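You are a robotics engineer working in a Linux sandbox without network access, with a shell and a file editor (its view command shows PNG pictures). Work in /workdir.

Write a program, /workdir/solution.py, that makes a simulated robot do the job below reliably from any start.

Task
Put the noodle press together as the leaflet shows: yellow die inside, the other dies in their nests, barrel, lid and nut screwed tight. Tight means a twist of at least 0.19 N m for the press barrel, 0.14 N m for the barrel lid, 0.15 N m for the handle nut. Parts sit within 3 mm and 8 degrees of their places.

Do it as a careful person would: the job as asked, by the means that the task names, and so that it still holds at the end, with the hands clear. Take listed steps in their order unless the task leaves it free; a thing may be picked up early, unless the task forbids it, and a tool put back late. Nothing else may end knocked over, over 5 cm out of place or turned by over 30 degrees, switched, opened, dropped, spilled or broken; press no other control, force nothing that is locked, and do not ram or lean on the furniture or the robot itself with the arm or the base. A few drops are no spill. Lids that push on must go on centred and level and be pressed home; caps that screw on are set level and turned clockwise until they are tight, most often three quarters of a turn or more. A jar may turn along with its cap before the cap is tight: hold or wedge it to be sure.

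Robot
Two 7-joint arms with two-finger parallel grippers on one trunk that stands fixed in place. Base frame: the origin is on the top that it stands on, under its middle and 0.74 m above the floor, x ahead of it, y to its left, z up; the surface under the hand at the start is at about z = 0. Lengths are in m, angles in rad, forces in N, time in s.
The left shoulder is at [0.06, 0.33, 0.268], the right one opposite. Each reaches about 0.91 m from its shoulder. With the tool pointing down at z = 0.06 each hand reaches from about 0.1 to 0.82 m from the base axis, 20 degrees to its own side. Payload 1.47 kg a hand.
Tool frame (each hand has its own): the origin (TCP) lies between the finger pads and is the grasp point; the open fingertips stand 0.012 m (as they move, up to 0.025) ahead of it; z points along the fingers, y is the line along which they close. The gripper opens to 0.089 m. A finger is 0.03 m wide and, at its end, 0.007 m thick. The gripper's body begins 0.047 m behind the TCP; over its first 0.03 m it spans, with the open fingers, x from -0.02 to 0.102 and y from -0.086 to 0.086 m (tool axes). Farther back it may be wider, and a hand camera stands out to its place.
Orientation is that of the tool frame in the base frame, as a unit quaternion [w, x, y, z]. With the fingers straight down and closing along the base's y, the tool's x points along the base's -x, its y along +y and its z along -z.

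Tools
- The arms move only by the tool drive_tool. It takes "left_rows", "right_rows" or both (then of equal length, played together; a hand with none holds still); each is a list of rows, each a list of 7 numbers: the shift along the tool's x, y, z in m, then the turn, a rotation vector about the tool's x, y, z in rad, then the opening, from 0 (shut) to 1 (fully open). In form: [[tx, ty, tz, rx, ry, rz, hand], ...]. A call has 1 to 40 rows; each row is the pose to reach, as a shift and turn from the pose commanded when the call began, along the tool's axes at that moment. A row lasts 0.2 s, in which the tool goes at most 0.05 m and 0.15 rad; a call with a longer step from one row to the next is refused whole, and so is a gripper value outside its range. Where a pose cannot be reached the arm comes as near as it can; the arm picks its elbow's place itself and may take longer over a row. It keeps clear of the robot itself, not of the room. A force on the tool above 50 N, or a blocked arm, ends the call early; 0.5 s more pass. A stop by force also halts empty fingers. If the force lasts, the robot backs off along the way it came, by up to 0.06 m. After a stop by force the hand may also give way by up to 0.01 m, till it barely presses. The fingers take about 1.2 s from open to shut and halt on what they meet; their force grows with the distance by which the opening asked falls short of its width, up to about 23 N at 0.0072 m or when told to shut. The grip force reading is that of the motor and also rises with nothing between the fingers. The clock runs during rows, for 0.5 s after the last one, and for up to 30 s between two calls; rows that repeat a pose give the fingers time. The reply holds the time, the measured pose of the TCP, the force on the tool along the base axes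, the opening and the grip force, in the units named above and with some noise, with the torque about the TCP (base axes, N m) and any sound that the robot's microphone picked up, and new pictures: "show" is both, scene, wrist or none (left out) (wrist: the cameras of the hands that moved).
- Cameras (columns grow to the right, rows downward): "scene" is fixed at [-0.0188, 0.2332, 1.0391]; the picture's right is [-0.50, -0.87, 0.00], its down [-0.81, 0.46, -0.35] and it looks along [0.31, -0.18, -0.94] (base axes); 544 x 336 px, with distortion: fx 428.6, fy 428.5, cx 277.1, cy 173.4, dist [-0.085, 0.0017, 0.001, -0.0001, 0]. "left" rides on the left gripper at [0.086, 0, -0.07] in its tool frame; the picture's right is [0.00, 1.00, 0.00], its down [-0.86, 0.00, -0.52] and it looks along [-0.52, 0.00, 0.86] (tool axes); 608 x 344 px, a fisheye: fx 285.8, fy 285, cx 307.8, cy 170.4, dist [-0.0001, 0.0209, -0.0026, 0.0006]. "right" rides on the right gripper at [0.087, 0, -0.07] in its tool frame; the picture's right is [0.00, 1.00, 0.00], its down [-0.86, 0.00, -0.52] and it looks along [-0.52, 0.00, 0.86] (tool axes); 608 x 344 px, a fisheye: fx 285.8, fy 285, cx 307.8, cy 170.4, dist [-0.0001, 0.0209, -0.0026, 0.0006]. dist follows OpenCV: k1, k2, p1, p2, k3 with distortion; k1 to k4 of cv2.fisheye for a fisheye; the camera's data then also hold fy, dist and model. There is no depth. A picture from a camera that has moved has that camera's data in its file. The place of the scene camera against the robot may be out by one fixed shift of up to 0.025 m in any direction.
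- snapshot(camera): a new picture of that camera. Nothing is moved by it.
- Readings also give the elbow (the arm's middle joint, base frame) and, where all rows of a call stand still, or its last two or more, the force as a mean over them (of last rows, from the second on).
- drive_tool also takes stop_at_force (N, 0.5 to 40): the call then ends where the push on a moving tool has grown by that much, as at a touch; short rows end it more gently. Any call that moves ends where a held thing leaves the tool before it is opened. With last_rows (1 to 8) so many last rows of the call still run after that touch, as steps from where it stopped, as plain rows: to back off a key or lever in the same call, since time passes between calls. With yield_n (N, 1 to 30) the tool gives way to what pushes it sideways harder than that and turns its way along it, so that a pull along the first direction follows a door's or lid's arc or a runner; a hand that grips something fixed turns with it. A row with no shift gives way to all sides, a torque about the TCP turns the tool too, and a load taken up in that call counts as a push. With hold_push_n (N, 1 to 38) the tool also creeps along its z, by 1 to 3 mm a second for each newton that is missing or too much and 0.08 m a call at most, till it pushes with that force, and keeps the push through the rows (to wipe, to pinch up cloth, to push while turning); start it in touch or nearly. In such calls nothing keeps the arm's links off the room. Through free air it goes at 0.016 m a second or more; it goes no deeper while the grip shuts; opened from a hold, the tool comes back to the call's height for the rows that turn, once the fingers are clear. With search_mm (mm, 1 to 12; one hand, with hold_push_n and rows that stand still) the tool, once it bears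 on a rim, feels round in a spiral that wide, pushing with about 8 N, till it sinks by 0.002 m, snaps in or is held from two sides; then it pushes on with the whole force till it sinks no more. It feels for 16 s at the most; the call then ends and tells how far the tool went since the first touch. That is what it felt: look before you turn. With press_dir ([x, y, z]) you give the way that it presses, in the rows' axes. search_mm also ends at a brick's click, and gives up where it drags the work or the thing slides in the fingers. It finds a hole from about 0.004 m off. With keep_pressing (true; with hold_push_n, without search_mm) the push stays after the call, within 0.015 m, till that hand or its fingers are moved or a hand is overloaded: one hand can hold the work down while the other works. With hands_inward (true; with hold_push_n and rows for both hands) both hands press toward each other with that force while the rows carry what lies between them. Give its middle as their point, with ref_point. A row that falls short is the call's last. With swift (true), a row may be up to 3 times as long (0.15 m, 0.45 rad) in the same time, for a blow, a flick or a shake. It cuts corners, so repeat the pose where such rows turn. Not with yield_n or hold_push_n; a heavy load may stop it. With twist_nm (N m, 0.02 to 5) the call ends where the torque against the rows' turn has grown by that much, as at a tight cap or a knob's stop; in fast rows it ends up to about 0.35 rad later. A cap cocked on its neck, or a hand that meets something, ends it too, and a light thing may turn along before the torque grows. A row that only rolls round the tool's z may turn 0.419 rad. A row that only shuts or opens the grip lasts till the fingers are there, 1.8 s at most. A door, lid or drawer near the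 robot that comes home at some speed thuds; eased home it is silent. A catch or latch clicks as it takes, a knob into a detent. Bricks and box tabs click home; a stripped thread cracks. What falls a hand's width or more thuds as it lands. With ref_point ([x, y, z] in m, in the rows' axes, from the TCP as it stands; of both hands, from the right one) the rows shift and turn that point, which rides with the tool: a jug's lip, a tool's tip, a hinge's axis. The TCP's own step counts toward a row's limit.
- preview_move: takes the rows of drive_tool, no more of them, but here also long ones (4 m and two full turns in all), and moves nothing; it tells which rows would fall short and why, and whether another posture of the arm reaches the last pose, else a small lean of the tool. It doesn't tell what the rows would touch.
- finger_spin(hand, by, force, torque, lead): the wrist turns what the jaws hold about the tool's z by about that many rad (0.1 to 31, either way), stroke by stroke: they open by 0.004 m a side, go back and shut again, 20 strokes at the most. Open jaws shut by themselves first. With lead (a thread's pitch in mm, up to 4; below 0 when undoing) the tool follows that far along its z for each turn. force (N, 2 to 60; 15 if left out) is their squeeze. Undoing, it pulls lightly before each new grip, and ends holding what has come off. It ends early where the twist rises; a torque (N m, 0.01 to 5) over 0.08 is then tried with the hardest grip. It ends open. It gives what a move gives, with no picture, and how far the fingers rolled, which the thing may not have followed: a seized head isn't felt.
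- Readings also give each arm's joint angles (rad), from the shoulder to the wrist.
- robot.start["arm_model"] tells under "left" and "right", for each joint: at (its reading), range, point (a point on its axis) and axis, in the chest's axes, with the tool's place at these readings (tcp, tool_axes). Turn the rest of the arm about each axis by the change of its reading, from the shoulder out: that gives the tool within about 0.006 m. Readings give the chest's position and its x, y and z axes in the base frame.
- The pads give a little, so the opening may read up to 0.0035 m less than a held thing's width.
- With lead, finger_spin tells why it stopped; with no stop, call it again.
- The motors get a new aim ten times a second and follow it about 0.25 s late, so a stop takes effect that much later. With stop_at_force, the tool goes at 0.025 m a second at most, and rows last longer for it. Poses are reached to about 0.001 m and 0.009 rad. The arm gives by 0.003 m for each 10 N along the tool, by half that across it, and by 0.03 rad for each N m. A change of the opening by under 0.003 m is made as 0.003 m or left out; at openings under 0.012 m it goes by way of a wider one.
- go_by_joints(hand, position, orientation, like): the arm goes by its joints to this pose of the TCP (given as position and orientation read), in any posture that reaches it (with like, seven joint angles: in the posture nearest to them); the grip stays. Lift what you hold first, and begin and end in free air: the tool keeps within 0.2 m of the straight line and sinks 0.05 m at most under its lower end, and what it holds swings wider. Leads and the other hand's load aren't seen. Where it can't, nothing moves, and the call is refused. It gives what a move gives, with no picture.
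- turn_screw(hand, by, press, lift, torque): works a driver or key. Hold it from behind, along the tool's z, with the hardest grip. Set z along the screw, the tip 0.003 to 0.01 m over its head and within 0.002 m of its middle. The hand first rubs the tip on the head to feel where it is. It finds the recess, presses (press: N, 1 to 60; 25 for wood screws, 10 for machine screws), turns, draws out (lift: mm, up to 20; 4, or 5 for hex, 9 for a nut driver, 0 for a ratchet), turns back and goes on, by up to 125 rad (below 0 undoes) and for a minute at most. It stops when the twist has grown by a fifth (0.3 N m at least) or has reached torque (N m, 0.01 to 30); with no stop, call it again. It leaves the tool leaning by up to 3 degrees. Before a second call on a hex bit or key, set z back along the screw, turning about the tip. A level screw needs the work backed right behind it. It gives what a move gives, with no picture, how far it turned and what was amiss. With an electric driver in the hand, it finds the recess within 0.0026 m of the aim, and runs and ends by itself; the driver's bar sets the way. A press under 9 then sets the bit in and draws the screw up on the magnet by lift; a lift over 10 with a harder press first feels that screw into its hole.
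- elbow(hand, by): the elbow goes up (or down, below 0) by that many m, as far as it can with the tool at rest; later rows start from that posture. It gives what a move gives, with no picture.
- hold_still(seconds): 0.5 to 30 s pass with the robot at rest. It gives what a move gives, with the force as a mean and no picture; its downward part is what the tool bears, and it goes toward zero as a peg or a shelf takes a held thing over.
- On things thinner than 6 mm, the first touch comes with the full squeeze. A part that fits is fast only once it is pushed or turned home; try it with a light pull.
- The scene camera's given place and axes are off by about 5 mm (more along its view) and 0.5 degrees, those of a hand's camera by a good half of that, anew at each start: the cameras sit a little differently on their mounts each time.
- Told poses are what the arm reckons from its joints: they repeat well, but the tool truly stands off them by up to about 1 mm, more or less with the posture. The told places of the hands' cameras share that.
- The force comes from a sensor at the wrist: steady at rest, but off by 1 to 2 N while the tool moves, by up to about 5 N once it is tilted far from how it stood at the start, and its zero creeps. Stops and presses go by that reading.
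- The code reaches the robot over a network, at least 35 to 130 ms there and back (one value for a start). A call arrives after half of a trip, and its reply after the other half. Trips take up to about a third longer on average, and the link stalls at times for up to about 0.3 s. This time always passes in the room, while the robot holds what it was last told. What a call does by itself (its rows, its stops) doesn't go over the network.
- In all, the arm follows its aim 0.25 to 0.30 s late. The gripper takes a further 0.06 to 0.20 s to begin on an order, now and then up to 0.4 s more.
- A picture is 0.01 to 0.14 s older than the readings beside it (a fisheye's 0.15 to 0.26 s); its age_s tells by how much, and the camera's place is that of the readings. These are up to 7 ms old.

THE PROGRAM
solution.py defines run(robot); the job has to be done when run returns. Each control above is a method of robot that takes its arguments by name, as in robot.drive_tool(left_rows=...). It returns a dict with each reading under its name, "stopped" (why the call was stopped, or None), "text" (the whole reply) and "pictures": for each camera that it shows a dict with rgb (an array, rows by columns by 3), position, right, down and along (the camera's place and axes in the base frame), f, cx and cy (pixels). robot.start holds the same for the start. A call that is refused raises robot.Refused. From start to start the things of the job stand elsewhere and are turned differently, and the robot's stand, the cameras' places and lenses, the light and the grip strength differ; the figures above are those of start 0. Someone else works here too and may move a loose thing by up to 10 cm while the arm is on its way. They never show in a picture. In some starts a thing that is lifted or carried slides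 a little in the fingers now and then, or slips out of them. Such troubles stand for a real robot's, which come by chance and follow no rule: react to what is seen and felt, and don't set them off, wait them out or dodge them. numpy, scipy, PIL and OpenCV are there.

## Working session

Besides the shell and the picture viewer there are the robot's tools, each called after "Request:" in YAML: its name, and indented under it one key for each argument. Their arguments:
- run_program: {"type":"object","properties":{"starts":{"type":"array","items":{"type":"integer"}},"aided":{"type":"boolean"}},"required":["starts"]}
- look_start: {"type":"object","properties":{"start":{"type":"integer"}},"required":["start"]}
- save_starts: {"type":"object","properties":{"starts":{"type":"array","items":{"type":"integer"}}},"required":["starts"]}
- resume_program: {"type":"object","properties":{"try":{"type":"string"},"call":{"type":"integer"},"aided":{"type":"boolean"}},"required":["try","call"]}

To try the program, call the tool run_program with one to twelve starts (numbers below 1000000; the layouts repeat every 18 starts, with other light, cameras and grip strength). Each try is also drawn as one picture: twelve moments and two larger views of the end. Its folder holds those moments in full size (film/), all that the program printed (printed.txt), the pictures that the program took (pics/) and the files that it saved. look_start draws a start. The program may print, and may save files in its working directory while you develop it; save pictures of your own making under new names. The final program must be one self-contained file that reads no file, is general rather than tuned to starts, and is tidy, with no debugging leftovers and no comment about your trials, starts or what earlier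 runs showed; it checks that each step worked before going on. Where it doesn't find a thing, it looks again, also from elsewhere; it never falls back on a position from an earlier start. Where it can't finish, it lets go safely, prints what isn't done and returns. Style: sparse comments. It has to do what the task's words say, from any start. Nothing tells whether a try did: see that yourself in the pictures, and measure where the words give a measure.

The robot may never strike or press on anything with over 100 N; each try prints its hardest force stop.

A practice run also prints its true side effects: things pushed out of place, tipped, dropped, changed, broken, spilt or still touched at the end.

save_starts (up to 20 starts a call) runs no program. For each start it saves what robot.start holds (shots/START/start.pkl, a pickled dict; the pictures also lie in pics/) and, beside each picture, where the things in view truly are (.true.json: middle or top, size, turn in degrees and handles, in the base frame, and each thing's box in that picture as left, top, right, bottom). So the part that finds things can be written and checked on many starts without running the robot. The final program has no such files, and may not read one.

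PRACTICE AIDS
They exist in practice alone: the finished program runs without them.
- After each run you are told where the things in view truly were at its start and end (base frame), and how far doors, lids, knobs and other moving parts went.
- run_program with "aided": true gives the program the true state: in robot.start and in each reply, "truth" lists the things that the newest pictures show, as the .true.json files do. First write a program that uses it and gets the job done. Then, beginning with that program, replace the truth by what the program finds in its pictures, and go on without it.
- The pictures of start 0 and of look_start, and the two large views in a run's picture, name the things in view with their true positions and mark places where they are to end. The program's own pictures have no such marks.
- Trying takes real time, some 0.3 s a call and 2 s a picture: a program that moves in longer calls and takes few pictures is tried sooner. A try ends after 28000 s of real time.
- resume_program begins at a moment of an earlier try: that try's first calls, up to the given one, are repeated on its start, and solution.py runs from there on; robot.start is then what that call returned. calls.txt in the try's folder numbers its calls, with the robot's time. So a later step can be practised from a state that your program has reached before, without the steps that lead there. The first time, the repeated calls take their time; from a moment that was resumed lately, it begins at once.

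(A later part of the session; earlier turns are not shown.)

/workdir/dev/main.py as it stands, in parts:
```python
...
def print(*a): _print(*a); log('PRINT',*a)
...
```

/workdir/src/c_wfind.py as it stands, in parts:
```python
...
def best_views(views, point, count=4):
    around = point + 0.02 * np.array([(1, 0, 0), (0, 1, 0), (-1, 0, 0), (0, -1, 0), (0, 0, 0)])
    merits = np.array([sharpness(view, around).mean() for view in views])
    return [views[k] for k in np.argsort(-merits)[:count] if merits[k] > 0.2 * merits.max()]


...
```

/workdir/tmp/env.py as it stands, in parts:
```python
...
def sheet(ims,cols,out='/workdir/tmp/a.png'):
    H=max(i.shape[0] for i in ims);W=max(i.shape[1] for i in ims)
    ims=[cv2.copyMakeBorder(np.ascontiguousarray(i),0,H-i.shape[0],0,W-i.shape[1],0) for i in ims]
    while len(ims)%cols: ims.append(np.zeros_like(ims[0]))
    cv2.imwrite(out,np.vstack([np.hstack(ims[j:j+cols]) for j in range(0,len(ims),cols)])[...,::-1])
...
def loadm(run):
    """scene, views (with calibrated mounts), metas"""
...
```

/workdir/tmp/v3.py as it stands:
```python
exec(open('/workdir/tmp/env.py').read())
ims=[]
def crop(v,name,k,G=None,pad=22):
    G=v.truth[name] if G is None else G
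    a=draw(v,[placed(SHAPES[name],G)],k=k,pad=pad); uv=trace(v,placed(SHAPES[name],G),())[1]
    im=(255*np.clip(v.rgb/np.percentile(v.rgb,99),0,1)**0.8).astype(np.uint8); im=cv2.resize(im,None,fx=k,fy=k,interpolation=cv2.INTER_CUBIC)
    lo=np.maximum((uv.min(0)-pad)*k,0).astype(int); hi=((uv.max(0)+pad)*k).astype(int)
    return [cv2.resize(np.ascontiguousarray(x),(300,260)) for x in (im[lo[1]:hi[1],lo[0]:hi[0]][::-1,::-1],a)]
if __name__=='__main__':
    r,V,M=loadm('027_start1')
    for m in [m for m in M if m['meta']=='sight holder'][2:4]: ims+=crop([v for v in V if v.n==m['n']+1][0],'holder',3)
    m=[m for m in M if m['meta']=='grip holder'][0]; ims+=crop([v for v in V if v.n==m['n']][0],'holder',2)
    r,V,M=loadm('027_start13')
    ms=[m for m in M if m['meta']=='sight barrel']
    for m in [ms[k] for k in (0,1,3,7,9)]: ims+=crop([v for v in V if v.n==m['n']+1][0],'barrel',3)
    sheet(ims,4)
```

```bash
cd /workdir && grep -h -o 'go_by . t=[0-9.]* p=[^]]*]\|dq=[0-9.]* like=.*' runs/0{28,29,30,31,32}*/log.txt | grep -B1 like= | grep -v '^--' | paste - - | cut -c1-260; grep -c REFUSED runs/0{30,31,32}*/log.txt | tr '\n' ' '; grep -h REFUSED runs/0{30,31,32}*/log.txt | cut -d' ' -f2- | cut -c1-200 | sort | uniq -c
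```

```text
go_by r t=53.1 p=[0.5675, -0.4006, 0.3446]	dq=0.245 like=[-0.18, -0.05, -0.01, 1.83, 0.13, 1.16, -0.37] got=[-0.43, -0.06, 0.23, 1.83, 0.14, 1.16, -0.38]   
go_by l t=122.1 p=[0.5444, 0.3992, 0.3334]	dq=0.230 like=[-0.12, 0.04, -0.01, 1.7, -0.01, 1.41, -0.84] got=[-0.35, 0.04, 0.22, 1.7, -0.01, 1.41, -0.83]   
go_by l t=316.8 p=[0.5135, 0.2958, 0.3973]	dq=0.228 like=[0.08, -0.05, 0.0, 1.61, 0.0, 1.58, -1.21] got=[0.3, -0.05, -0.22, 1.61, -0.01, 1.58, -1.2]   
go_by r t=367.8 p=[0.3538, 0.0332, 0.1876]	dq=0.226 like=[0.89, 0.03, 0.0, 2.12, -0.0, 0.99, 0.62] got=[0.66, 0.04, 0.23, 2.12, -0.01, 0.98, 0.63]   
go_by l t=503.6 p=[0.5228, 0.2622, 0.298]	dq=0.294 like=[0.16, -0.04, -0.01, 1.88, 0.0, 1.3, 1.65] got=[-0.13, -0.04, 0.27, 1.88, 0.01, 1.3, 1.64]   
go_by r t=520.4 p=[0.4038, 0.0093, 0.2694]	dq=0.320 like=[0.78, 0.02, 0.0, 1.89, -0.0, 1.23, -1.96] got=[0.46, 0.02, 0.32, 1.9, -0.0, 1.22, -1.96]   
go_by r t=526.6 p=[0.4049, 0.0092, 0.2706]	dq=0.298 like=[0.78, 0.02, 0.0, 1.89, -0.0, 1.23, 1.42] got=[0.48, 0.02, 0.3, 1.89, -0.01, 1.23, 1.43]   
go_by r t=43.1 p=[0.4332, -0.6553, 0.3675]	dq=0.219 like=[-0.69, -0.0, -0.04, 1.66, 0.03, 1.4, -0.11] got=[-0.9, 0.0, 0.18, 1.66, 0.03, 1.41, -0.12]   
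go_by r t=61.7 p=[0.3736, -0.6174, 0.3303]	dq=0.282 like=[-0.93, 0.02, 0.05, 1.71, 0.24, 1.66, -2.39] got=[-0.65, 0.02, -0.24, 1.71, 0.24, 1.67, -2.4]   
go_by l t=426.7 p=[0.0864, 0.8121, 0.3165]	dq=0.402 like=[-1.53, 0.02, 0.02, 1.77, -0.0, 1.36, -0.6] got=[-1.14, 0.01, -0.38, 1.78, 0.0, 1.36, -0.61]   
go_by r t=433.4 p=[0.4259, -0.643, 0.3357]	dq=0.258 like=[-0.69, 0.01, -0.02, 1.72, -0.01, 1.41, -0.42] got=[-0.94, 0.01, 0.24, 1.72, -0.01, 1.42, -0.41]   
go_by l t=569.4 p=[-0.1298, 0.7576, 0.3513]	dq=0.245 like=[-1.9, -0.04, -0.09, 1.73, -0.01, 1.44, 0.03] got=[-2.14, -0.04, 0.15, 1.74, 0.0, 1.44, 0.02]   
go_by l t=572.2 p=[0.1995, 0.7939, 0.3209]	dq=0.469 like=[-1.21, 0.02, -0.07, 1.76, -0.0, 1.37, 0.06] got=[-1.68, 0.01, 0.4, 1.76, -0.01, 1.36, 0.07]   
go_by r t=777.8 p=[0.5348, -0.3167, 0.2556]	dq=0.282 like=[-0.0, 0.0, 0.03, 1.96, 0.0, 1.18, 0.0] got=[0.28, 0.0, -0.25, 1.96, 0.0, 1.18, 0.0]   
go_by r t=796.0 p=[0.5308, -0.3159, 0.2342]	dq=0.295 like=[0.05, 0.0, -0.02, 2.02, 0.0, 1.12, -0.78] got=[-0.24, 0.0, 0.27, 2.02, 0.0, 1.12, -0.78]   
go_by l t=1085.6 p=[0.5045, 0.1863, 0.3205]	dq=0.224 like=[0.26, -0.04, 0.05, 1.82, -0.01, 1.37, 1.28] got=[0.49, -0.04, -0.17, 1.82, -0.01, 1.36, 1.29]   
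go_by l t=32.9 p=[0.4196, -0.0396, 0.3297]	dq=0.319 like=[0.92, 0.01, -0.06, 1.78, -0.15, 1.22, 0.86] got=[0.6, 0.01, 0.26, 1.78, -0.16, 1.22, 0.86]   
go_by r t=40.9 p=[0.339, -0.7272, 0.3658]	dq=0.230 like=[-0.94, -0.03, -0.04, 1.7, 0.04, 1.4, -0.14] got=[-1.17, -0.03, 0.19, 1.7, 0.04, 1.4, -0.14]   
go_by r t=43.5 p=[0.5595, -0.4694, 0.3539]	dq=0.470 like=[-0.31, 0.01, -0.0, 1.71, 0.09, 1.27, -0.28] got=[-0.78, 0.01, 0.47, 1.71, 0.08, 1.27, -0.28]   
go_by l t=158.6 p=[0.5225, 0.4067, 0.3599]	dq=0.246 like=[-0.16, -0.03, -0.01, 1.69, 0.0, 1.47, 1.09] got=[0.08, -0.03, -0.25, 1.69, 0.0, 1.48, 1.09]   
go_by l t=357.7 p=[-0.0052, 0.811, 0.3467]	dq=0.389 like=[-1.72, 0.03, 0.01, 1.67, -0.01, 1.45, -0.2] got=[-1.33, 0.03, -0.37, 1.67, -0.0, 1.44, -0.2]   
go_by r t=364.0 p=[0.4303, -0.6146, 0.3025]	dq=0.300 like=[-0.66, -0.04, 0.0, 1.87, 0.0, 1.31, -0.77] got=[-0.96, -0.04, 0.29, 1.88, 0.02, 1.31, -0.79]   
go_by r t=368.4 p=[0.4192, -0.0306, 0.2252]	dq=0.433 like=[0.7, -0.0, 0.0, 2.05, 0.0, 1.09, -1.54] got=[0.26, -0.0, 0.43, 2.05, 0.0, 1.09, -1.55]   
go_by r t=371.3 p=[0.1506, 0.1228, 0.188]	dq=0.454 like=[1.37, 0.02, 0.0, 2.14, 0.0, 0.98, -1.93] got=[0.92, 0.02, 0.45, 2.14, -0.01, 0.98, -1.93]   
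go_by l t=460.4 p=[0.5217, 0.3968, 0.3239]	dq=0.265 like=[-0.17, -0.04, 0.03, 1.81, -0.02, 1.37, -0.61] got=[0.1, -0.05, -0.23, 1.82, -0.02, 1.37, -0.6]   
go_by l t=741.1 p=[0.5182, 0.3961, 0.3447]	dq=0.255 like=[-0.18, -0.05, 0.06, 1.77, -0.03, 1.43, 0.78] got=[0.07, -0.05, -0.19, 1.76, -0.04, 1.43, 0.79]   
go_by l t=1022.0 p=[0.5149, 0.3922, 0.3702]	dq=0.243 like=[-0.19, -0.05, 0.07, 1.69, -0.03, 1.5, 0.78] got=[0.06, -0.06, -0.17, 1.7, -0.04, 1.5, 0.79]   
go_by l t=1513.6 p=[0.5151, 0.393, 0.371]	dq=0.241 like=[-0.2, -0.05, 0.08, 1.69, -0.04, 1.51, 0.78] got=[0.04, -0.05, -0.16, 1.69, -0.04, 1.51, 0.78]   
go_by l t=129.8 p=[0.4132, 0.0318, 0.18]	dq=0.309 like=[0.7, 0.03, 0.0, 2.15, -0.0, 0.96, -2.04] got=[0.39, 0.03, 0.31, 2.15, -0.01, 0.96, -2.04]   
go_by l t=133.3 p=[0.4126, 0.0304, 0.2496]	dq=0.314 like=[0.7, -0.04, -0.0, 2.02, -0.0, 1.16, -1.27] got=[0.39, -0.04, 0.31, 2.02, 0.02, 1.16, -1.27]   
go_by l t=137.7 p=[0.4117, 0.0303, 0.1801]	dq=0.320 like=[0.7, 0.03, 0.0, 2.15, -0.0, 0.96, 1.1] got=[0.39, 0.03, 0.32, 2.15, -0.01, 0.97, 1.11]   
go_by l t=140.4 p=[0.4127, 0.0307, 0.2498]	dq=0.325 like=[0.71, -0.04, -0.0, 2.02, -0.0, 1.16, 1.88] got=[0.38, -0.04, 0.32, 2.02, 0.02, 1.16, 1.86]   
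go_by l t=170.0 p=[0.5235, 0.318, 0.2753]	dq=0.284 like=[-0.24, -0.05, 0.25, 1.95, 0.01, 1.24, 1.49] got=[0.05, -0.04, -0.02, 1.95, 0.0, 1.24, 1.5]   
go_by l t=384.4 p=[0.542, 0.3406, 0.2405]	dq=0.298 like=[-0.06, 0.03, 0.03, 1.97, -0.01, 1.14, -0.71] got=[0.24, 0.04, -0.26, 1.97, 0.01, 1.14, -0.72]   
go_by l t=386.4 p=[0.4296, 0.6316, 0.2871]	dq=0.598 like=[-0.71, -0.01, 0.02, 1.88, -0.0, 1.27, -0.47] got=[-0.11, -0.0, -0.57, 1.88, -0.01, 1.27, -0.47]   
go_by r t=396.1 p=[0.4561, -0.0745, 0.2424]	dq=0.294 like=[0.58, -0.0, -0.01, 2.0, -0.0, 1.14, -1.39] got=[0.29, 0.0, 0.29, 2.0, -0.0, 1.15, -1.39]   
go_by l t=458.6 p=[0.5151, 0.2565, 0.1887]	dq=0.211 like=[0.17, 0.01, -0.01, 2.15, -0.0, 0.98, -1.05] got=[-0.04, 0.01, 0.2, 2.14, -0.0, 0.98, -1.06]   
go_by r t=613.8 p=[0.1807, -0.7911, 0.3453]	dq=0.249 like=[-1.28, -0.01, -0.03, 1.72, -0.0, 1.43, -0.38] got=[-1.53, -0.01, 0.22, 1.72, 0.0, 1.43, -0.39]   
go_by r t=804.1 p=[0.1799, -0.7865, 0.3694]	dq=0.398 like=[-1.33, -0.01, 0.02, 1.65, -0.01, 1.51, -0.38] got=[-0.94, -0.01, -0.37, 1.64, -0.0, 1.51, -0.37]   
go_by r t=861.7 p=[0.1828, -0.7882, 0.3581]	dq=0.253 like=[-1.31, -0.01, -0.01, 1.68, -0.0, 1.47, -0.38] got=[-1.56, -0.01, 0.25, 1.68, 0.0, 1.47, -0.38]   
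go_by r t=1012.9 p=[0.4472, -0.6166, 0.3464]	dq=0.247 like=[-0.79, 0.02, 0.17, 1.68, -0.04, 1.45, -0.48] got=[-0.54, 0.02, -0.08, 1.68, -0.03, 1.45, -0.49]   
go_by l t=1062.0 p=[0.5322, 0.3459, 0.246]	dq=0.327 like=[0.0, -0.0, -0.04, 1.99, 0.0, 1.16, -0.14] got=[0.33, -0.0, -0.36, 1.99, 0.0, 1.15, -0.14]   
go_by l t=1064.0 p=[0.4062, 0.6307, 0.211]	dq=0.657 like=[-0.7, -0.02, -0.02, 2.11, 0.0, 1.05, 0.32] got=[-0.04, -0.02, -0.67, 2.11, -0.02, 1.05, 0.33]   
go_by l t=1067.2 p=[0.1386, 0.7654, 0.1776]	dq=0.361 like=[-1.39, -0.03, 0.0, 2.23, -0.0, 0.95, 0.78] got=[-1.03, -0.03, -0.36, 2.23, -0.02, 0.94, 0.79]   
go_by l t=1111.5 p=[0.5195, 0.1227, 0.3589]	dq=0.246 like=[0.52, 0.03, -0.04, 1.66, -0.13, 1.39, 0.83] got=[0.76, 0.03, -0.29, 1.66, -0.12, 1.38, 0.82]   
go_by r t=1119.7 p=[0.4257, -0.6456, 0.3657]	dq=0.236 like=[-0.69, -0.04, -0.05, 1.71, 0.05, 1.4, -0.14] got=[-0.92, -0.04, 0.18, 1.71, 0.06, 1.4, -0.15]   
go_by r t=1122.3 p=[0.5723, -0.3821, 0.3528]	dq=0.475 like=[-0.11, -0.0, -0.03, 1.73, 0.1, 1.26, -0.28] got=[-0.58, -0.0, 0.44, 1.73, 0.1, 1.26, -0.29]   
go_by l t=1324.1 p=[0.5189, 0.1222, 0.3589]	dq=0.244 like=[0.51, 0.03, -0.03, 1.66, -0.13, 1.39, 0.83] got=[0.76, 0.03, -0.28, 1.66, -0.12, 1.39, 0.83]   
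go_by r t=65.8 p=[0.3001, 0.1617, 0.3296]	dq=0.304 like=[1.0, -0.01, 0.06, 1.87, 0.2, 0.98, -0.58] got=[0.69, -0.01, 0.36, 1.87, 0.2, 0.98, -0.58]   
go_by r t=109.5 p=[0.4957, -0.145, 0.2974]	dq=0.244 like=[0.36, -0.02, 0.04, 1.87, -0.01, 1.3, -0.14] got=[0.61, -0.02, -0.2, 1.87, -0.01, 1.3, -0.13]   
go_by r t=43.2 p=[0.5318, -0.06, 0.3575]	dq=0.273 like=[0.43, 0.03, 0.05, 1.71, 0.11, 1.17, -0.37] got=[0.16, 0.03, 0.32, 1.71, 0.1, 1.17, -0.36]   
go_by l t=29.8 p=[0.5753, 0.1354, 0.3451]	dq=0.232 like=[0.39, 0.07, 0.01, 1.69, -0.12, 1.17, 0.37] got=[0.17, 0.08, 0.24, 1.68, -0.14, 1.18, 0.38]   
go_by r t=336.0 p=[0.5359, -0.3459, 0.3255]	dq=0.259 like=[-0.03, -0.01, 0.0, 1.77, -0.0, 1.38, 0.83] got=[0.22, -0.01, -0.26, 1.77, 0.0, 1.38, 0.82]   
go_by l t=424.9 p=[0.4659, 0.535, 0.1893]	dq=0.424 like=[-0.46, -0.01, -0.0, 2.17, -0.0, 0.98, -0.18] got=[-0.89, -0.0, 0.42, 2.16, 0.0, 0.99, -0.18]   
go_by r t=479.1 p=[0.4472, -0.1635, 0.1935]	dq=0.278 like=[1.47, 0.01, -0.74, 2.22, -0.71, 1.22, 1.78] got=[1.19, 0.01, -0.46, 2.22, -0.71, 1.23, 1.78]   
go_by r t=184.5 p=[0.4171, -0.0335, 0.4563]	dq=0.332 like=[0.69, 0.06, 0.0, 1.3, -0.0, 1.78, -1.59] got=[0.38, 0.06, 0.33, 1.31, -0.02, 1.78, -1.57]   
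go_by l t=918.2 p=[0.4716, 0.0622, 0.2846]	dq=0.309 like=[0.59, 0.04, -0.01, 1.83, -0.0, 1.27, -0.86] got=[0.29, 0.04, 0.3, 1.83, -0.02, 1.27, -0.85]   
go_by l t=1203.3 p=[0.4575, 0.0254, 0.3103]	dq=0.223 like=[0.66, 0.07, -0.0, 1.72, 0.0, 1.35, -0.0] got=[0.44, 0.08, 0.22, 1.72, -0.02, 1.35, 0.01]   
go_by l t=1255.1 p=[0.115, -0.1272, 0.2281]	dq=0.262 like=[1.45, -0.03, 0.0, 2.07, -0.0, 1.1, 1.12] got=[1.19, -0.03, 0.26, 2.07, 0.01, 1.1, 1.12]   
go_by l t=1256.5 p=[0.1158, -0.1269, 0.1784]	dq=0.270 like=[1.45, 0.02, 0.0, 2.16, -0.0, 0.96, 1.12] got=[1.18, 0.03, 0.27, 2.16, -0.01, 0.96, 1.13]   
go_by l t=214.5 p=[-0.172, 0.7485, 0.375]	dq=0.423 like=[-2.09, 0.02, 0.01, 1.6, -0.01, 1.52, -0.27] got=[-1.67, 0.02, -0.41, 1.6, 0.0, 1.53, -0.28]   
go_by l t=216.4 p=[-0.3467, 0.5198, 0.3803]	dq=0.251 like=[-2.71, -0.08, -0.0, 1.7, -0.0, 1.53, 0.0] got=[-2.45, -0.09, -0.23, 1.7, -0.02, 1.53, 0.02]   
go_by r t=226.0 p=[0.5193, -0.457, 0.3957]	dq=0.215 like=[-0.73, 0.04, 0.49, 1.51, -0.05, 1.61, 1.69] got=[-0.94, 0.05, 0.71, 1.51, -0.06, 1.61, 1.69]   
go_by l t=299.1 p=[0.5218, 0.1868, 0.2443]	dq=0.286 like=[0.31, 0.04, -0.01, 1.95, -0.0, 1.15, 1.3] got=[0.03, 0.04, 0.28, 1.95, -0.02, 1.15, 1.31]   
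go_by r t=518.1 p=[-0.1957, -0.697, 0.329]	dq=0.332 like=[-1.92, -0.02, -0.21, 1.75, -0.09, 1.51, 0.4] got=[-2.25, -0.02, 0.12, 1.75, -0.09, 1.52, 0.39]   
go_by r t=69.1 p=[0.3003, 0.1613, 0.33]	dq=0.302 like=[1.0, -0.01, 0.06, 1.87, 0.2, 0.98, -0.57] got=[0.69, -0.01, 0.36, 1.87, 0.2, 0.99, -0.58]   
go_by r t=113.5 p=[0.4953, -0.1483, 0.2969]	dq=0.249 like=[0.39, -0.02, 0.0, 1.87, -0.0, 1.29, -0.14] got=[0.64, -0.03, -0.24, 1.87, -0.01, 1.29, -0.14]   
go_by r t=429.8 p=[0.4924, -0.1674, 0.2462]	dq=0.239 like=[0.34, -0.04, 0.02, 2.03, -0.0, 1.15, 1.06] got=[0.57, -0.03, -0.21, 2.02, -0.01, 1.15, 1.07]   
go_by r t=632.1 p=[0.4903, -0.1714, 0.4275]	dq=0.294 like=[0.36, -0.01, 0.0, 1.47, 0.0, 1.68, 0.88] got=[0.06, -0.01, 0.29, 1.48, 0.0, 1.67, 0.88]   
go_by r t=928.4 p=[0.3948, -0.6568, 0.342]	dq=0.223 like=[-0.73, -0.04, -0.04, 1.76, -0.01, 1.42, -0.43] got=[-0.96, -0.04, 0.18, 1.76, 0.0, 1.42, -0.44]   
go_by r t=930.1 p=[0.5328, -0.4291, 0.3038]	dq=0.455 like=[-0.18, 0.01, -0.03, 1.81, -0.0, 1.32, -0.87] got=[-0.63, 0.01, 0.43, 1.81, -0.01, 1.32, -0.86]   
go_by r t=1077.5 p=[0.4218, -0.6488, 0.3008]	dq=0.355 like=[-0.99, 0.02, 0.29, 1.81, -0.04, 1.32, -0.84] got=[-0.64, 0.02, -0.07, 1.81, -0.02, 1.32, -0.85]   
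go_by l t=1169.2 p=[0.5258, 0.3067, 0.344]	dq=0.212 like=[-0.27, -0.04, 0.2, 1.76, 0.24, 1.44, 0.73] got=[-0.06, -0.04, -0.01, 1.76, 0.23, 1.44, 0.74]   
go_by l t=1245.2 p=[0.5244, 0.3076, 0.3443]	dq=0.217 like=[-0.27, -0.04, 0.19, 1.76, 0.24, 1.44, 0.73] got=[-0.05, -0.04, -0.02, 1.77, 0.24, 1.44, 0.74]   
go_by r t=47.3 p=[0.5323, -0.0614, 0.3577]	dq=0.262 like=[0.43, 0.03, 0.05, 1.71, 0.11, 1.17, -0.36] got=[0.17, 0.03, 0.31, 1.71, 0.1, 1.17, -0.36]   
go_by r t=275.8 p=[0.1404, -0.7845, 0.3416]	dq=0.220 like=[-1.38, -0.06, -0.02, 1.79, -0.0, 1.42, -0.32] got=[-1.6, -0.06, 0.2, 1.78, 0.01, 1.42, -0.33]   
go_by r t=279.8 p=[0.5219, -0.4178, 0.2638]	dq=0.358 like=[-0.17, -0.02, -0.01, 1.96, -0.0, 1.2, -0.98] got=[-0.53, -0.02, 0.34, 1.96, 0.01, 1.2, -0.99]   
go_by r t=281.7 p=[0.4873, -0.1383, 0.2251]	dq=0.615 like=[0.43, 0.0, -0.0, 2.05, -0.0, 1.09, -1.31] got=[-0.19, -0.0, 0.61, 2.05, 0.0, 1.09, -1.31]   
go_by l t=493.1 p=[-0.2512, 0.6679, 0.3545]	dq=0.229 like=[-2.2, -0.06, -0.1, 1.75, -0.01, 1.45, 0.2] got=[-2.43, -0.06, 0.11, 1.75, 0.0, 1.46, 0.19]   
go_by l t=497.3 p=[0.3426, 0.7105, 0.303]	dq=0.350 like=[-0.87, -0.02, -0.06, 1.84, -0.0, 1.31, 0.6] got=[-1.22, -0.02, 0.29, 1.85, 0.0, 1.31, 0.6]   
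go_by l t=499.2 p=[0.5245, 0.4459, 0.278]	dq=0.615 like=[-0.2, 0.01, -0.04, 1.89, -0.0, 1.24, 0.8] got=[-0.82, 0.0, 0.57, 1.89, -0.0, 1.24, 0.8]   
go_by l t=811.9 p=[0.2694, -0.1081, 0.282]	dq=0.360 like=[1.13, 0.03, 0.0, 1.86, 0.0, 1.26, 1.19] got=[0.77, 0.03, 0.36, 1.86, -0.01, 1.26, 1.2]   
go_by l t=1127.1 p=[0.2703, -0.1067, 0.2828]	dq=0.369 like=[1.12, 0.02, 0.0, 1.86, 0.0, 1.26, 1.18] got=[0.76, 0.02, 0.37, 1.86, -0.01, 1.26, 1.18]   
go_by r t=114.9 p=[0.3301, 0.0545, 0.2503]	dq=0.203 like=[0.96, -0.01, -0.0, 1.99, -0.0, 1.16, -1.01] got=[0.76, -0.01, 0.2, 1.99, 0.0, 1.16, -1.01]   
go_by l t=338.1 p=[0.3374, 0.2462, 0.1972]	dq=0.210 like=[0.32, -0.02, 0.01, 2.16, -0.04, 1.64, -0.05] got=[0.11, -0.02, 0.22, 2.16, -0.04, 1.64, -0.06]   
go_by l t=357.5 p=[0.375, 0.4273, 0.2244]	dq=0.269 like=[-0.45, -0.03, 0.17, 2.07, -0.03, 1.62, -0.05] got=[-0.18, -0.03, -0.09, 2.07, -0.04, 1.62, -0.04]   
go_by l t=415.3 p=[0.1901, 0.7799, 0.2777]	dq=0.233 like=[-1.24, -0.03, -0.05, 1.94, -0.0, 1.24, 0.86] got=[-1.47, -0.03, 0.18, 1.94, -0.0, 1.24, 0.86]   
go_by l t=418.0 p=[0.4466, 0.5894, 0.2277]	dq=0.500 like=[-0.56, -0.01, -0.03, 2.06, -0.0, 1.09, 1.28] got=[-1.06, -0.01, 0.47, 2.06, 0.0, 1.1, 1.28]   
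go_by l t=420.9 p=[0.5144, 0.2778, 0.1775]	dq=0.412 like=[0.12, 0.02, -0.0, 2.18, 0.0, 0.95, 1.71] got=[-0.29, 0.02, 0.41, 2.17, -0.01, 0.95, 1.72]   
go_by r t=555.7 p=[0.3884, -0.6123, 0.3109]	dq=0.297 like=[-0.77, 0.02, 0.02, 1.75, 0.08, 1.58, 0.12] got=[-0.48, 0.02, -0.28, 1.75, 0.09, 1.58, 0.12]   
go_by l t=764.4 p=[0.1106, -0.1528, 0.2695]	dq=0.434 like=[1.47, 0.03, -0.0, 1.89, 0.0, 1.23, 2.14] got=[1.04, 0.04, 0.43, 1.88, -0.02, 1.23, 2.15]   
go_by l t=1086.6 p=[0.5438, 0.351, 0.4174]	dq=0.266 like=[-0.2, -0.05, 0.11, 1.6, 0.08, 1.47, -0.39] got=[0.07, -0.06, -0.14, 1.6, 0.06, 1.47, -0.37]   
go_by l t=242.0 p=[0.5241, 0.411, 0.3254]	dq=0.267 like=[-0.19, -0.03, 0.02, 1.8, -0.01, 1.37, -0.04] got=[0.08, -0.03, -0.25, 1.79, -0.02, 1.38, -0.04]   
go_by r t=311.2 p=[0.3684, -0.0136, 0.1852]	dq=0.216 like=[0.79, -0.04, 0.01, 2.22, 0.0, 0.97, -0.44] got=[0.57, -0.04, 0.22, 2.22, 0.02, 0.97, -0.45]   
go_by r t=992.1 p=[0.1732, 0.0318, 0.2369]	dq=0.344 like=[1.25, 0.01, 0.0, 1.97, 0.03, 1.54, 0.07] got=[0.91, 0.01, 0.35, 1.97, 0.02, 1.54, 0.07]   
go_by l t=1106.5 p=[0.4998, 0.5198, 0.3408]	dq=0.282 like=[-0.38, 0.0, -0.02, 1.72, -0.01, 1.42, 0.93] got=[-0.66, 0.0, 0.26, 1.72, -0.02, 1.42, 0.93]   
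go_by l t=1418.6 p=[0.5348, 0.2622, 0.3389]	dq=0.233 like=[0.02, 0.01, 0.15, 1.71, -0.04, 1.43, 0.94] got=[0.25, 0.01, -0.09, 1.72, -0.04, 1.42, 0.94]   
go_by r t=50.8 p=[0.5254, -0.0814, 0.3364]	dq=0.311 like=[0.4, -0.04, 0.03, 1.86, 0.16, 1.07, -0.47] got=[0.09, -0.05, 0.33, 1.86, 0.18, 1.07, -0.49]   
< truncated lines 99-120 >
...[1.26, -0.01, 0.21, 2.28, 0.49, 0.7, 1.84] got=[0.49, -0.01, 0.98, 2.28, 0.5, 0.7, 1.84]   
go_by r t=509.5 p=[0.4337, -0.167, 0.2467]	dq=0.307 like=[0.46, 0.02, -0.02, 1.93, -0.04, 1.48, -0.1] got=[0.15, 0.02, 0.29, 1.93, -0.05, 1.48, -0.1]   
go_by r t=529.2 p=[0.4343, -0.1688, 0.2472]	dq=0.248 like=[0.39, 0.02, 0.05, 1.94, -0.05, 1.48, -0.09] got=[0.63, 0.02, -0.2, 1.93, -0.04, 1.48, -0.1]   
go_by r t=799.7 p=[-0.0706, -0.7813, 0.3705]	dq=0.300 like=[-1.67, 0.04, -0.2, 1.57, 0.02, 1.59, 0.5] got=[-1.96, 0.04, 0.1, 1.57, 0.0, 1.6, 0.51]   
go_by r t=1065.6 p=[-0.0725, -0.7817, 0.3704]	dq=0.297 like=[-1.68, 0.04, -0.19, 1.57, 0.02, 1.59, 0.5] got=[-1.97, 0.04, 0.11, 1.57, 0.01, 1.59, 0.51]   
go_by r t=1346.0 p=[-0.0729, -0.7825, 0.3711]	dq=0.286 like=[-1.63, 0.04, -0.23, 1.57, 0.02, 1.59, 0.5] got=[-1.91, 0.04, 0.05, 1.57, 0.0, 1.59, 0.5]   
go_by r t=1480.4 p=[0.528, -0.2981, 0.2645]	dq=0.303 like=[0.05, -0.02, 0.02, 1.96, 0.0, 1.2, -0.98] got=[-0.25, -0.03, 0.32, 1.96, 0.0, 1.2, -0.98]   
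go_by r t=1483.2 p=[0.4009, -0.0096, 0.2263]	dq=0.630 like=[0.75, -0.0, 0.01, 2.05, 0.0, 1.09, -1.3] got=[0.12, -0.0, 0.64, 2.05, 0.0, 1.09, -1.31]   
go_by r t=1612.7 p=[0.5294, -0.1533, 0.3282]	dq=0.261 like=[0.54, -0.01, -0.07, 1.81, -0.27, 1.27, 1.31] got=[0.28, -0.01, 0.19, 1.81, -0.27, 1.26, 1.31]   
go_by r t=1685.8 p=[-0.0683, -0.7838, 0.3703]	dq=0.302 like=[-1.68, 0.05, -0.19, 1.57, 0.02, 1.6, 0.5] got=[-1.96, 0.05, 0.12, 1.56, 0.01, 1.59, 0.52]   
go_by l t=1814.1 p=[0.0355, 0.1188, 0.53]	dq=0.376 like=[1.26, -0.85, 0.28, 1.84, -0.02, 1.86, 0.7] got=[1.64, -0.78, 0.17, 1.83, -0.18, 1.89, 0.93]   
go_by r t=1913.9 p=[-0.0693, -0.7828, 0.3711]	dq=0.296 like=[-1.65, 0.05, -0.21, 1.57, 0.02, 1.6, 0.5] got=[-1.94, 0.04, 0.08, 1.57, 0.0, 1.59, 0.51]   
go_by r t=2169.3 p=[-0.0684, -0.7836, 0.3705]	dq=0.299 like=[-1.66, 0.05, -0.2, 1.57, 0.02, 1.59, 0.5] got=[-1.94, 0.04, 0.09, 1.57, 0.0, 1.59, 0.51]   
go_by r t=2404.7 p=[-0.0701, -0.7834, 0.3706]	dq=0.298 like=[-1.67, 0.05, -0.19, 1.57, 0.02, 1.6, 0.5] got=[-1.96, 0.05, 0.1, 1.56, 0.0, 1.6, 0.51]   
go_by r t=2695.7 p=[-0.0722, -0.7819, 0.3702]	dq=0.294 like=[-1.66, 0.05, -0.2, 1.57, 0.02, 1.6, 0.5] got=[-1.95, 0.04, 0.09, 1.57, 0.0, 1.59, 0.51]   
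go_by r t=2959.8 p=[-0.0725, -0.7828, 0.3691]	dq=0.293 like=[-1.66, 0.05, -0.21, 1.57, 0.02, 1.59, 0.5] got=[-1.95, 0.05, 0.09, 1.57, 0.01, 1.59, 0.51]   
go_by r t=3277.3 p=[-0.0715, -0.7819, 0.3705]	dq=0.296 like=[-1.67, 0.05, -0.19, 1.57, 0.02, 1.59, 0.5] got=[-1.96, 0.04, 0.1, 1.57, 0.01, 1.6, 0.5]   
go_by r t=3290.4 p=[0.497, -0.3702, 0.3591]	dq=0.214 like=[0.09, -0.05, -0.32, 1.72, 0.25, 1.59, 0.54] got=[0.31, -0.05, -0.53, 1.72, 0.23, 1.58, 0.55]   
go_by l t=114.7 p=[0.3528, -0.0016, 0.18]	dq=0.252 like=[0.85, -0.03, 0.0, 2.22, 0.0, 0.95, -1.89] got=[0.6, -0.04, 0.25, 2.22, 0.01, 0.95, -1.9]   
go_by l t=203.3 p=[0.5234, 0.3011, 0.2222]	dq=0.272 like=[0.02, -0.01, 0.04, 2.08, 0.0, 1.07, -0.68] got=[0.3, -0.01, -0.23, 2.08, 0.0, 1.08, -0.68]   
go_by l t=637.1 p=[0.3544, -0.0401, 0.2269]	dq=0.281 like=[0.9, 0.02, 0.0, 2.03, 0.0, 1.1, 0.15] got=[0.62, 0.02, 0.28, 2.03, -0.0, 1.1, 0.15]   
go_by l t=890.7 p=[0.3537, -0.0398, 0.282]	dq=0.339 like=[0.9, -0.02, 0.0, 1.9, 0.0, 1.26, 0.15] got=[0.56, -0.02, 0.34, 1.91, 0.0, 1.26, 0.15]   
go_by l t=1177.0 p=[0.358, -0.0408, 0.2833]	dq=0.310 like=[0.9, -0.01, 0.0, 1.89, 0.0, 1.26, 0.16] got=[0.58, -0.01, 0.31, 1.89, 0.0, 1.26, 0.16]   
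go_by r t=46.1 p=[0.5455, -0.4072, 0.4249]	dq=0.237 like=[-0.24, -0.04, 0.05, 1.56, 0.08, 1.47, -0.18] got=[-0.48, -0.04, 0.27, 1.56, 0.09, 1.48, -0.19]   
go_by l t=202.1 p=[0.5483, 0.2994, 0.3143]	dq=0.284 like=[0.06, 0.03, 0.0, 1.76, -0.0, 1.35, -0.58] got=[0.34, 0.04, -0.28, 1.75, 0.01, 1.36, -0.59]   
go_by l t=203.9 p=[0.476, 0.5628, 0.3372]	dq=0.548 like=[-0.51, -0.01, 0.0, 1.74, -0.0, 1.41, -0.39] got=[0.04, -0.01, -0.54, 1.74, -0.0, 1.41, -0.38]   
go_by r t=211.9 p=[0.3335, -0.7068, 0.2967]	dq=0.295 like=[-0.9, -0.05, -0.04, 1.89, -0.01, 1.29, -0.04] got=[-1.19, -0.04, 0.25, 1.89, 0.0, 1.3, -0.05]   
go_by r t=216.5 p=[0.4718, -0.1232, 0.2144]	dq=0.453 like=[0.48, -0.01, -0.01, 2.09, -0.0, 1.06, -0.09] got=[0.03, -0.02, 0.44, 2.1, 0.0, 1.06, -0.09]   
go_by r t=219.5 p=[0.237, 0.0863, 0.1761]	dq=0.775 like=[1.17, 0.0, -0.0, 2.2, -0.0, 0.94, -0.11] got=[0.4, 0.0, 0.78, 2.2, -0.0, 0.94, -0.11]   
go_by r t=295.2 p=[0.3574, 0.04, 0.1885]	dq=0.273 like=[0.89, 0.06, -0.0, 2.09, 0.0, 0.99, -1.26] got=[0.62, 0.06, 0.27, 2.09, -0.02, 1.0, -1.25]   
go_by l t=381.8 p=[-0.2673, 0.6734, 0.3506]	dq=0.450 like=[-2.34, -0.01, 0.0, 1.7, -0.0, 1.45, 0.25] got=[-1.88, -0.01, -0.44, 1.7, -0.01, 1.45, 0.26]   
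go_by l t=1069.6 p=[0.2449, -0.0408, 0.2895]	dq=0.302 like=[1.25, -0.01, -0.03, 1.86, -0.2, 1.55, 0.91] got=[0.95, -0.01, 0.27, 1.86, -0.19, 1.55, 0.91]   
go_by r t=1141.3 p=[0.511, -0.4623, 0.3804]	dq=0.473 like=[0.03, -0.0, -0.33, 1.6, 0.02, 1.55, -0.38] got=[-0.44, -0.0, 0.15, 1.61, 0.02, 1.55, -0.38]   
go_by r t=64.0 p=[0.3002, 0.1616, 0.3301]	dq=0.304 like=[1.0, -0.01, 0.06, 1.87, 0.2, 0.98, -0.58] got=[0.69, -0.01, 0.36, 1.87, 0.2, 0.98, -0.58]   
go_by r t=107.9 p=[0.4955, -0.1469, 0.2974]	dq=0.246 like=[0.38, -0.02, 0.02, 1.87, -0.01, 1.3, -0.14] got=[0.62, -0.02, -0.22, 1.86, -0.01, 1.3, -0.13]   
go_by r t=424.2 p=[0.4929, -0.17, 0.2461]	dq=0.241 like=[0.29, -0.03, 0.07, 2.03, -0.01, 1.15, -1.29] got=[0.53, -0.04, -0.17, 2.03, -0.02, 1.15, -1.28]   
go_by r t=572.5 p=[0.3922, -0.6588, 0.3424]	dq=0.231 like=[-0.75, -0.04, -0.02, 1.76, -0.0, 1.42, -0.43] got=[-0.98, -0.04, 0.2, 1.76, 0.01, 1.42, -0.44]   
go_by r t=574.1 p=[0.531, -0.4306, 0.3044]	dq=0.460 like=[-0.19, 0.01, -0.01, 1.81, -0.0, 1.32, -0.87] got=[-0.65, 0.01, 0.44, 1.82, -0.0, 1.32, -0.87]   
go_by r t=722.9 p=[0.4218, -0.6495, 0.3009]	dq=0.390 like=[-0.99, 0.02, 0.29, 1.81, -0.04, 1.32, -0.84] got=[-0.61, 0.02, -0.1, 1.81, -0.03, 1.32, -0.84]   
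go_by r t=850.8 p=[0.1281, -0.7864, 0.3609]	dq=0.221 like=[-1.45, -0.05, 0.03, 1.72, 0.0, 1.48, -0.35] got=[-1.67, -0.05, 0.24, 1.71, 0.01, 1.48, -0.36]   
go_by r t=852.7 p=[0.3773, -0.6797, 0.3412]	dq=0.448 like=[-0.86, -0.02, 0.02, 1.74, 0.0, 1.43, -0.7] got=[-1.3, -0.02, 0.46, 1.74, 0.01, 1.42, -0.7]   
go_by r t=855.4 p=[0.5277, -0.4493, 0.3224]	dq=0.686 like=[-0.26, 0.01, 0.01, 1.76, 0.0, 1.37, -1.04] got=[-0.94, 0.02, 0.7, 1.76, -0.01, 1.38, -1.03]   
go_by r t=1031.9 p=[0.5083, -0.135, 0.2551]	dq=0.206 like=[0.38, 0.05, 0.03, 1.91, -0.0, 1.19, -0.76] got=[0.58, 0.05, -0.18, 1.9, 0.01, 1.19, -0.77]   
go_by r t=1033.5 p=[0.5288, -0.3829, 0.2276]	dq=0.411 like=[-0.11, 0.01, -0.0, 2.03, 0.0, 1.1, -0.58] got=[0.3, 0.01, -0.41, 2.03, 0.01, 1.1, -0.58]   
go_by r t=1051.1 p=[0.5075, -0.1364, 0.2809]	dq=0.257 like=[0.4, 0.03, 0.0, 1.85, 0.0, 1.26, -0.37] got=[0.15, 0.03, 0.26, 1.85, -0.01, 1.26, -0.37]   
go_by l t=168.7 p=[0.1144, -0.1353, 0.3757]	dq=0.326 like=[1.45, -0.02, 0.0, 1.64, -0.0, 1.52, -2.09] got=[1.13, -0.02, 0.32, 1.64, 0.01, 1.52, -2.09]   
go_by r t=378.0 p=[0.18, 0.1106, 0.1774]	dq=0.416 like=[1.31, 0.01, -0.0, 2.18, 0.0, 0.95, 2.09] got=[0.89, 0.02, 0.42, 2.17, -0.01, 0.96, 2.1]   
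go_by r t=43.5 p=[0.4311, -0.6547, 0.3672]	dq=0.215 like=[-0.67, -0.01, -0.06, 1.67, 0.03, 1.4, -0.12] got=[-0.89, -0.01, 0.15, 1.67, 0.04, 1.4, -0.12]   
go_by r t=61.7 p=[0.3755, -0.62, 0.33]	dq=0.270 like=[-0.93, 0.04, 0.05, 1.69, 0.23, 1.67, -2.4] got=[-0.66, 0.04, -0.22, 1.69, 0.24, 1.67, -2.41]   
go_by l t=117.4 p=[0.4643, 0.0853, 0.2446]	dq=0.295 like=[0.55, -0.0, -0.01, 2.0, -0.0, 1.15, -1.18] got=[0.26, -0.0, 0.29, 1.99, -0.0, 1.15, -1.18]   
go_by r t=191.8 p=[0.1738, -0.7855, 0.3712]	dq=0.219 like=[-1.37, 0.03, 0.02, 1.58, 0.04, 1.58, -0.61] got=[-1.58, 0.04, 0.24, 1.58, 0.03, 1.59, -0.61]   
go_by r t=232.9 p=[0.1921, -0.3792, 0.4296]	dq=3.341 like=[-0.64, -1.33, -0.04, 2.36, 0.18, 1.77, -0.53] got=[-0.87, -0.82, 0.0, 2.1, -2.86, -1.57, 2.37]   
go_by r t=334.4 p=[-0.2568, -0.6482, 0.3795]	dq=0.230 like=[-2.35, -0.08, -0.0, 1.69, -0.0, 1.53, 0.0] got=[-2.12, -0.08, -0.22, 1.7, -0.02, 1.53, 0.02]   
go_by r t=407.1 p=[0.1124, -0.7922, 0.3155]	dq=0.208 like=[-1.41, -0.05, -0.05, 1.84, -0.0, 1.35, 0.37] got=[-1.62, -0.05, 0.16, 1.84, 0.0, 1.35, 0.37]   
go_by r t=411.3 p=[0.5191, -0.4307, 0.2511]	dq=0.270 like=[-0.19, -0.01, -0.02, 1.99, -0.0, 1.17, 0.74] got=[-0.46, -0.01, 0.24, 1.99, 0.0, 1.17, 0.73]   
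go_by r t=413.9 p=[0.4912, -0.1462, 0.2191]	dq=0.540 like=[0.42, 0.01, -0.01, 2.06, -0.0, 1.08, 0.92] got=[-0.12, 0.01, 0.53, 2.05, -0.01, 1.08, 0.93]   
go_by l t=626.8 p=[0.3316, 0.7158, 0.319]	dq=0.254 like=[-0.91, -0.03, -0.05, 1.81, -0.0, 1.36, 0.64] got=[-1.16, -0.03, 0.21, 1.81, 0.0, 1.35, 0.64]   
go_by l t=629.5 p=[0.5213, 0.4559, 0.2882]	dq=0.538 like=[-0.23, -0.0, -0.03, 1.87, -0.0, 1.27, 0.95] got=[-0.77, -0.0, 0.5, 1.87, 0.0, 1.27, 0.95]   
go_by r t=328.3 p=[0.3677, -0.0161, 0.1853]	dq=0.244 like=[0.79, -0.05, 0.01, 2.22, 0.0, 0.97, -1.41] got=[0.54, -0.05, 0.25, 2.22, 0.02, 0.97, -1.42]   
go_by l t=816.3 p=[0.4529, 0.0453, 0.315]	dq=0.263 like=[0.64, 0.02, -0.02, 1.77, 0.0, 1.36, 0.66] got=[0.91, 0.02, -0.28, 1.77, 0.01, 1.36, 0.66]   
go_by r t=859.2 p=[0.455, -0.1869, 0.2012]	dq=0.343 like=[0.68, 0.11, -0.14, 1.97, -0.18, 1.3, -0.62] got=[0.34, 0.06, 0.1, 2.02, -0.17, 1.32, -0.54]  stopped (right hand): the held thing left the tool; the commanded pose is now the measured one ['heard: thud'
go_by l t=869.9 p=[0.5384, 0.4299, 0.3816]	dq=0.215 like=[-0.19, 0.06, -0.01, 1.53, -0.01, 1.55, -0.9] got=[-0.39, 0.06, 0.2, 1.53, -0.02, 1.55, -0.89]   
go_by r t=45.5 p=[0.5327, -0.0691, 0.357]	dq=0.268 like=[0.41, 0.02, 0.05, 1.72, 0.11, 1.17, -0.38] got=[0.15, 0.02, 0.32, 1.72, 0.11, 1.18, -0.38]   
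go_by r t=215.0 p=[0.2038, -0.386, 0.43]	dq=0.379 like=[-0.61, -1.29, -0.04, 2.36, 0.17, 1.72, -0.5] got=[-0.98, -1.28, 0.02, 2.34, 0.34, 1.81, -0.78]   
go_by l t=254.2 p=[0.4958, 0.1979, 0.1753]	dq=0.228 like=[0.29, 0.01, 0.0, 2.18, -0.0, 0.94, -2.06] got=[0.07, 0.01, 0.23, 2.19, -0.0, 0.94, -2.06]   
go_by l t=288.0 p=[0.5021, 0.1515, 0.3132]	dq=0.244 like=[0.35, -0.01, 0.03, 1.81, -0.01, 1.34, -0.76] got=[0.59, -0.01, -0.21, 1.81, -0.01, 1.34, -0.75]   
go_by r t=451.5 p=[0.1469, 0.1705, 0.191]	dq=0.319 like=[1.1, 0.01, 0.22, 2.23, 0.45, 0.68, 2.0] got=[0.78, 0.01, 0.54, 2.23, 0.44, 0.68, 2.0]   
go_by l t=540.8 p=[0.5099, 0.2172, 0.2976]	dq=0.280 like=[0.26, -0.05, -0.02, 1.9, -0.0, 1.3, -0.82] got=[-0.02, -0.06, 0.25, 1.9, 0.01, 1.29, -0.83]   
go_by l t=666.6 p=[-0.1276, 0.7548, 0.3595]	dq=0.240 like=[-1.91, -0.04, -0.07, 1.71, -0.01, 1.47, -0.22] got=[-2.15, -0.05, 0.16, 1.72, 0.0, 1.47, -0.22]   
go_by l t=668.6 p=[0.1998, 0.7872, 0.3376]	dq=0.468 like=[-1.22, -0.0, -0.06, 1.73, -0.01, 1.42, -0.44] got=[-1.68, -0.0, 0.41, 1.73, -0.0, 1.41, -0.44]   
go_by r t=858.8 p=[0.5205, -0.3387, 0.1874]	dq=0.235 like=[-0.01, 0.01, -0.01, 2.15, 0.0, 0.98, 0.37] got=[-0.24, 0.02, 0.22, 2.14, -0.0, 0.98, 0.38]   
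go_by l t=877.8 p=[0.5278, 0.1661, 0.3169]	dq=0.254 like=[0.35, 0.06, -0.01, 1.72, -0.0, 1.37, -1.38] got=[0.1, 0.06, 0.25, 1.72, -0.02, 1.36, -1.37]   
go_by r t=45.6 p=[0.1509, -0.7999, 0.369]	dq=0.212 like=[-1.4, -0.05, 0.01, 1.7, 0.04, 1.42, -0.11] got=[-1.62, -0.05, 0.21, 1.71, 0.04, 1.42, -0.12]   
go_by r t=47.6 p=[0.4287, -0.6763, 0.3586]	dq=0.426 like=[-0.81, -0.01, 0.02, 1.71, 0.07, 1.32, -0.22] got=[-1.24, -0.01, 0.45, 1.72, 0.08, 1.31, -0.22]   
go_by l t=166.6 p=[0.5257, 0.4071, 0.3605]	dq=0.256 like=[-0.15, -0.02, -0.02, 1.68, 0.01, 1.48, 1.08] got=[0.1, -0.02, -0.27, 1.68, 0.0, 1.47, 1.09]   
go_by l t=302.4 p=[-0.0052, 0.8112, 0.3466]	dq=0.390 like=[-1.72, 0.02, 0.02, 1.68, -0.01, 1.44, -0.2] got=[-1.33, 0.02, -0.37, 1.68, 0.0, 1.44, -0.2]   
go_by r t=308.5 p=[0.5283, -0.3229, 0.2835]	dq=0.275 like=[0.07, -0.03, -0.05, 1.92, -0.0, 1.26, -0.77] got=[-0.2, -0.04, 0.22, 1.92, 0.0, 1.25, -0.78]   
go_by r t=311.1 p=[0.4197, -0.0295, 0.235]	dq=0.564 like=[0.72, -0.01, -0.03, 2.03, -0.0, 1.12, -1.16] got=[0.16, -0.0, 0.54, 2.02, -0.0, 1.13, -1.16]   
go_by r t=464.4 p=[0.5062, -0.119, 0.3173]	dq=0.290 like=[0.45, 0.05, -0.01, 1.72, -0.0, 1.37, -1.58] got=[0.17, 0.05, 0.28, 1.73, -0.02, 1.36, -1.56]   
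go_by l t=815.7 p=[0.5162, 0.4016, 0.3609]	dq=0.320 like=[-0.0, -0.04, -0.21, 1.7, 0.1, 1.5, 1.25] got=[0.32, -0.04, -0.51, 1.7, 0.09, 1.5, 1.27]   
go_by l t=122.9 p=[0.4079, 0.0331, 0.1802]	dq=0.313 like=[0.7, 0.02, 0.0, 2.16, -0.0, 0.96, -2.04] got=[0.39, 0.01, 0.31, 2.17, -0.0, 0.96, -2.03]   
go_by r t=174.1 p=[0.5532, -0.3739, 0.3344]	dq=0.245 like=[-0.07, 0.05, -0.02, 1.67, -0.01, 1.42, -0.99] got=[-0.31, 0.06, 0.23, 1.67, -0.02, 1.42, -0.99]   
go_by r t=447.5 p=[0.456, -0.0745, 0.2425]	dq=0.295 like=[0.58, -0.0, -0.01, 2.0, -0.0, 1.14, -1.38] got=[0.29, -0.0, 0.29, 2.0, -0.0, 1.14, -1.38]   
go_by r t=470.8 p=[0.4909, -0.1583, 0.273]	dq=0.261 like=[0.38, -0.05, -0.0, 1.96, -0.0, 1.23, -0.97] got=[0.64, -0.04, -0.26, 1.96, -0.02, 1.23, -0.95]   
go_by l t=725.2 p=[0.5236, 0.212, 0.3138]	dq=0.237 like=[0.29, 0.0, -0.04, 1.79, 0.01, 1.35, 0.58] got=[0.52, 0.0, -0.28, 1.79, 0.01, 1.35, 0.57]   
go_by r t=765.6 p=[0.5299, -0.283, 0.3546]	dq=0.282 like=[0.01, -0.02, 0.1, 1.7, -0.03, 1.46, -0.68] got=[0.29, -0.02, -0.17, 1.7, -0.04, 1.46, -0.68]   
go_by l t=789.6 p=[0.5263, 0.2433, 0.3131]	dq=0.227 like=[0.24, -0.02, -0.06, 1.82, 0.01, 1.34, 1.69] got=[0.47, -0.02, -0.29, 1.82, 0.0, 1.34, 1.7]   
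go_by r t=809.3 p=[0.4425, -0.6311, 0.3271]	dq=0.365 like=[-0.69, 0.03, 0.02, 1.72, -0.0, 1.39, 0.34] got=[-0.33, 0.03, -0.34, 1.73, 0.01, 1.39, 0.33]   
go_by l t=125.1 p=[0.3534, -0.0027, 0.1801]	dq=0.258 like=[0.85, -0.03, 0.0, 2.22, 0.0, 0.95, -1.89] got=[0.59, -0.03, 0.26, 2.22, 0.01, 0.95, -1.9]   
go_by l t=467.8 p=[0.4929, 0.1809, 0.2444]	dq=0.245 like=[0.3, -0.05, 0.04, 2.05, -0.01, 1.14, -1.06] got=[0.54, -0.05, -0.2, 2.05, -0.02, 1.14, -1.05]   
go_by l t=610.4 p=[0.5019, 0.1575, 0.3133]	dq=0.257 like=[0.38, -0.02, -0.01, 1.82, -0.0, 1.34, -1.35] got=[0.12, -0.02, 0.25, 1.81, 0.0, 1.35, -1.35]   
go_by l t=618.2 p=[0.5037, 0.1621, 0.3132]	dq=0.250 like=[0.37, -0.02, -0.01, 1.81, 0.01, 1.34, -0.18] got=[0.62, -0.02, -0.26, 1.82, 0.0, 1.34, -0.18]   
go_by r t=972.3 p=[0.4524, -0.5397, 0.4262]	dq=0.203 like=[0.04, 0.01, -0.39, 1.47, -0.26, 1.76, 1.24] got=[0.25, 0.01, -0.59, 1.47, -0.26, 1.76, 1.25]   
go_by l t=1070.7 p=[0.4917, 0.1403, 0.3128]	dq=0.252 like=[0.43, -0.02, -0.02, 1.82, 0.0, 1.34, 1.04] got=[0.69, -0.03, -0.27, 1.83, -0.01, 1.34, 1.05]   
runs/030_start0/log.txt:0 runs/030_start2/log.txt:0 runs/030_start3/log.txt:0 runs/030_start4/log.txt:0 runs/030_start5/log.txt:0 runs/030_start6/log.txt:0 runs/031_start1/log.txt:1 runs/031_start14/log.txt:0 runs/031_start15/log.txt:0 runs/031_start17/log.txt:0 runs/031_start3/log.txt:0 runs/031_start9/log.txt:0 runs/032_start22/log.txt:0 runs/032_start24/log.txt:0 runs/032_start29/log.txt:0 runs/032_start30/log.txt:0 runs/032_start31/log.txt:0 runs/032_start33/log.txt:0       1 go_by_joints REFUSED it found no way there; nothing moved
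```

```bash
cd /workdir && cat > tmp/f1.py <<'E'
exec(open('/workdir/tmp/v3.py').read().split("if __name__")[0])
for run,names in (('032_start22',['buffer ring','handle']),('032_start29',['buffer ring']),('032_start33',['buffer ring'])):
    r,V,M=loadm(run); S=[v for v in V if v.tag=='survey']
    T=S[-1].truth
    for n in names:
        print(run,n,T[n][:3,3],len(S))
        bv=best_views(S,T[n][:3,3],4)
        for v in bv[:4]: ims.append(crop(v,n,3,pad=50)[0])
        for _ in range(4-len(bv)): ims.append(np.zeros((260,300,3),np.uint8))
sheet(ims,4)
E
OMP_NUM_THREADS=1 python tmp/f1.py
```

```text
032_start22 buffer ring [ 0.35  -0.419  0.   ] 31
032_start22 handle [ 0.472 -0.495  0.   ] 31
032_start29 buffer ring [ 0.465 -0.364  0.   ] 31
032_start33 buffer ring [ 0.363 -0.224  0.   ] 20
```

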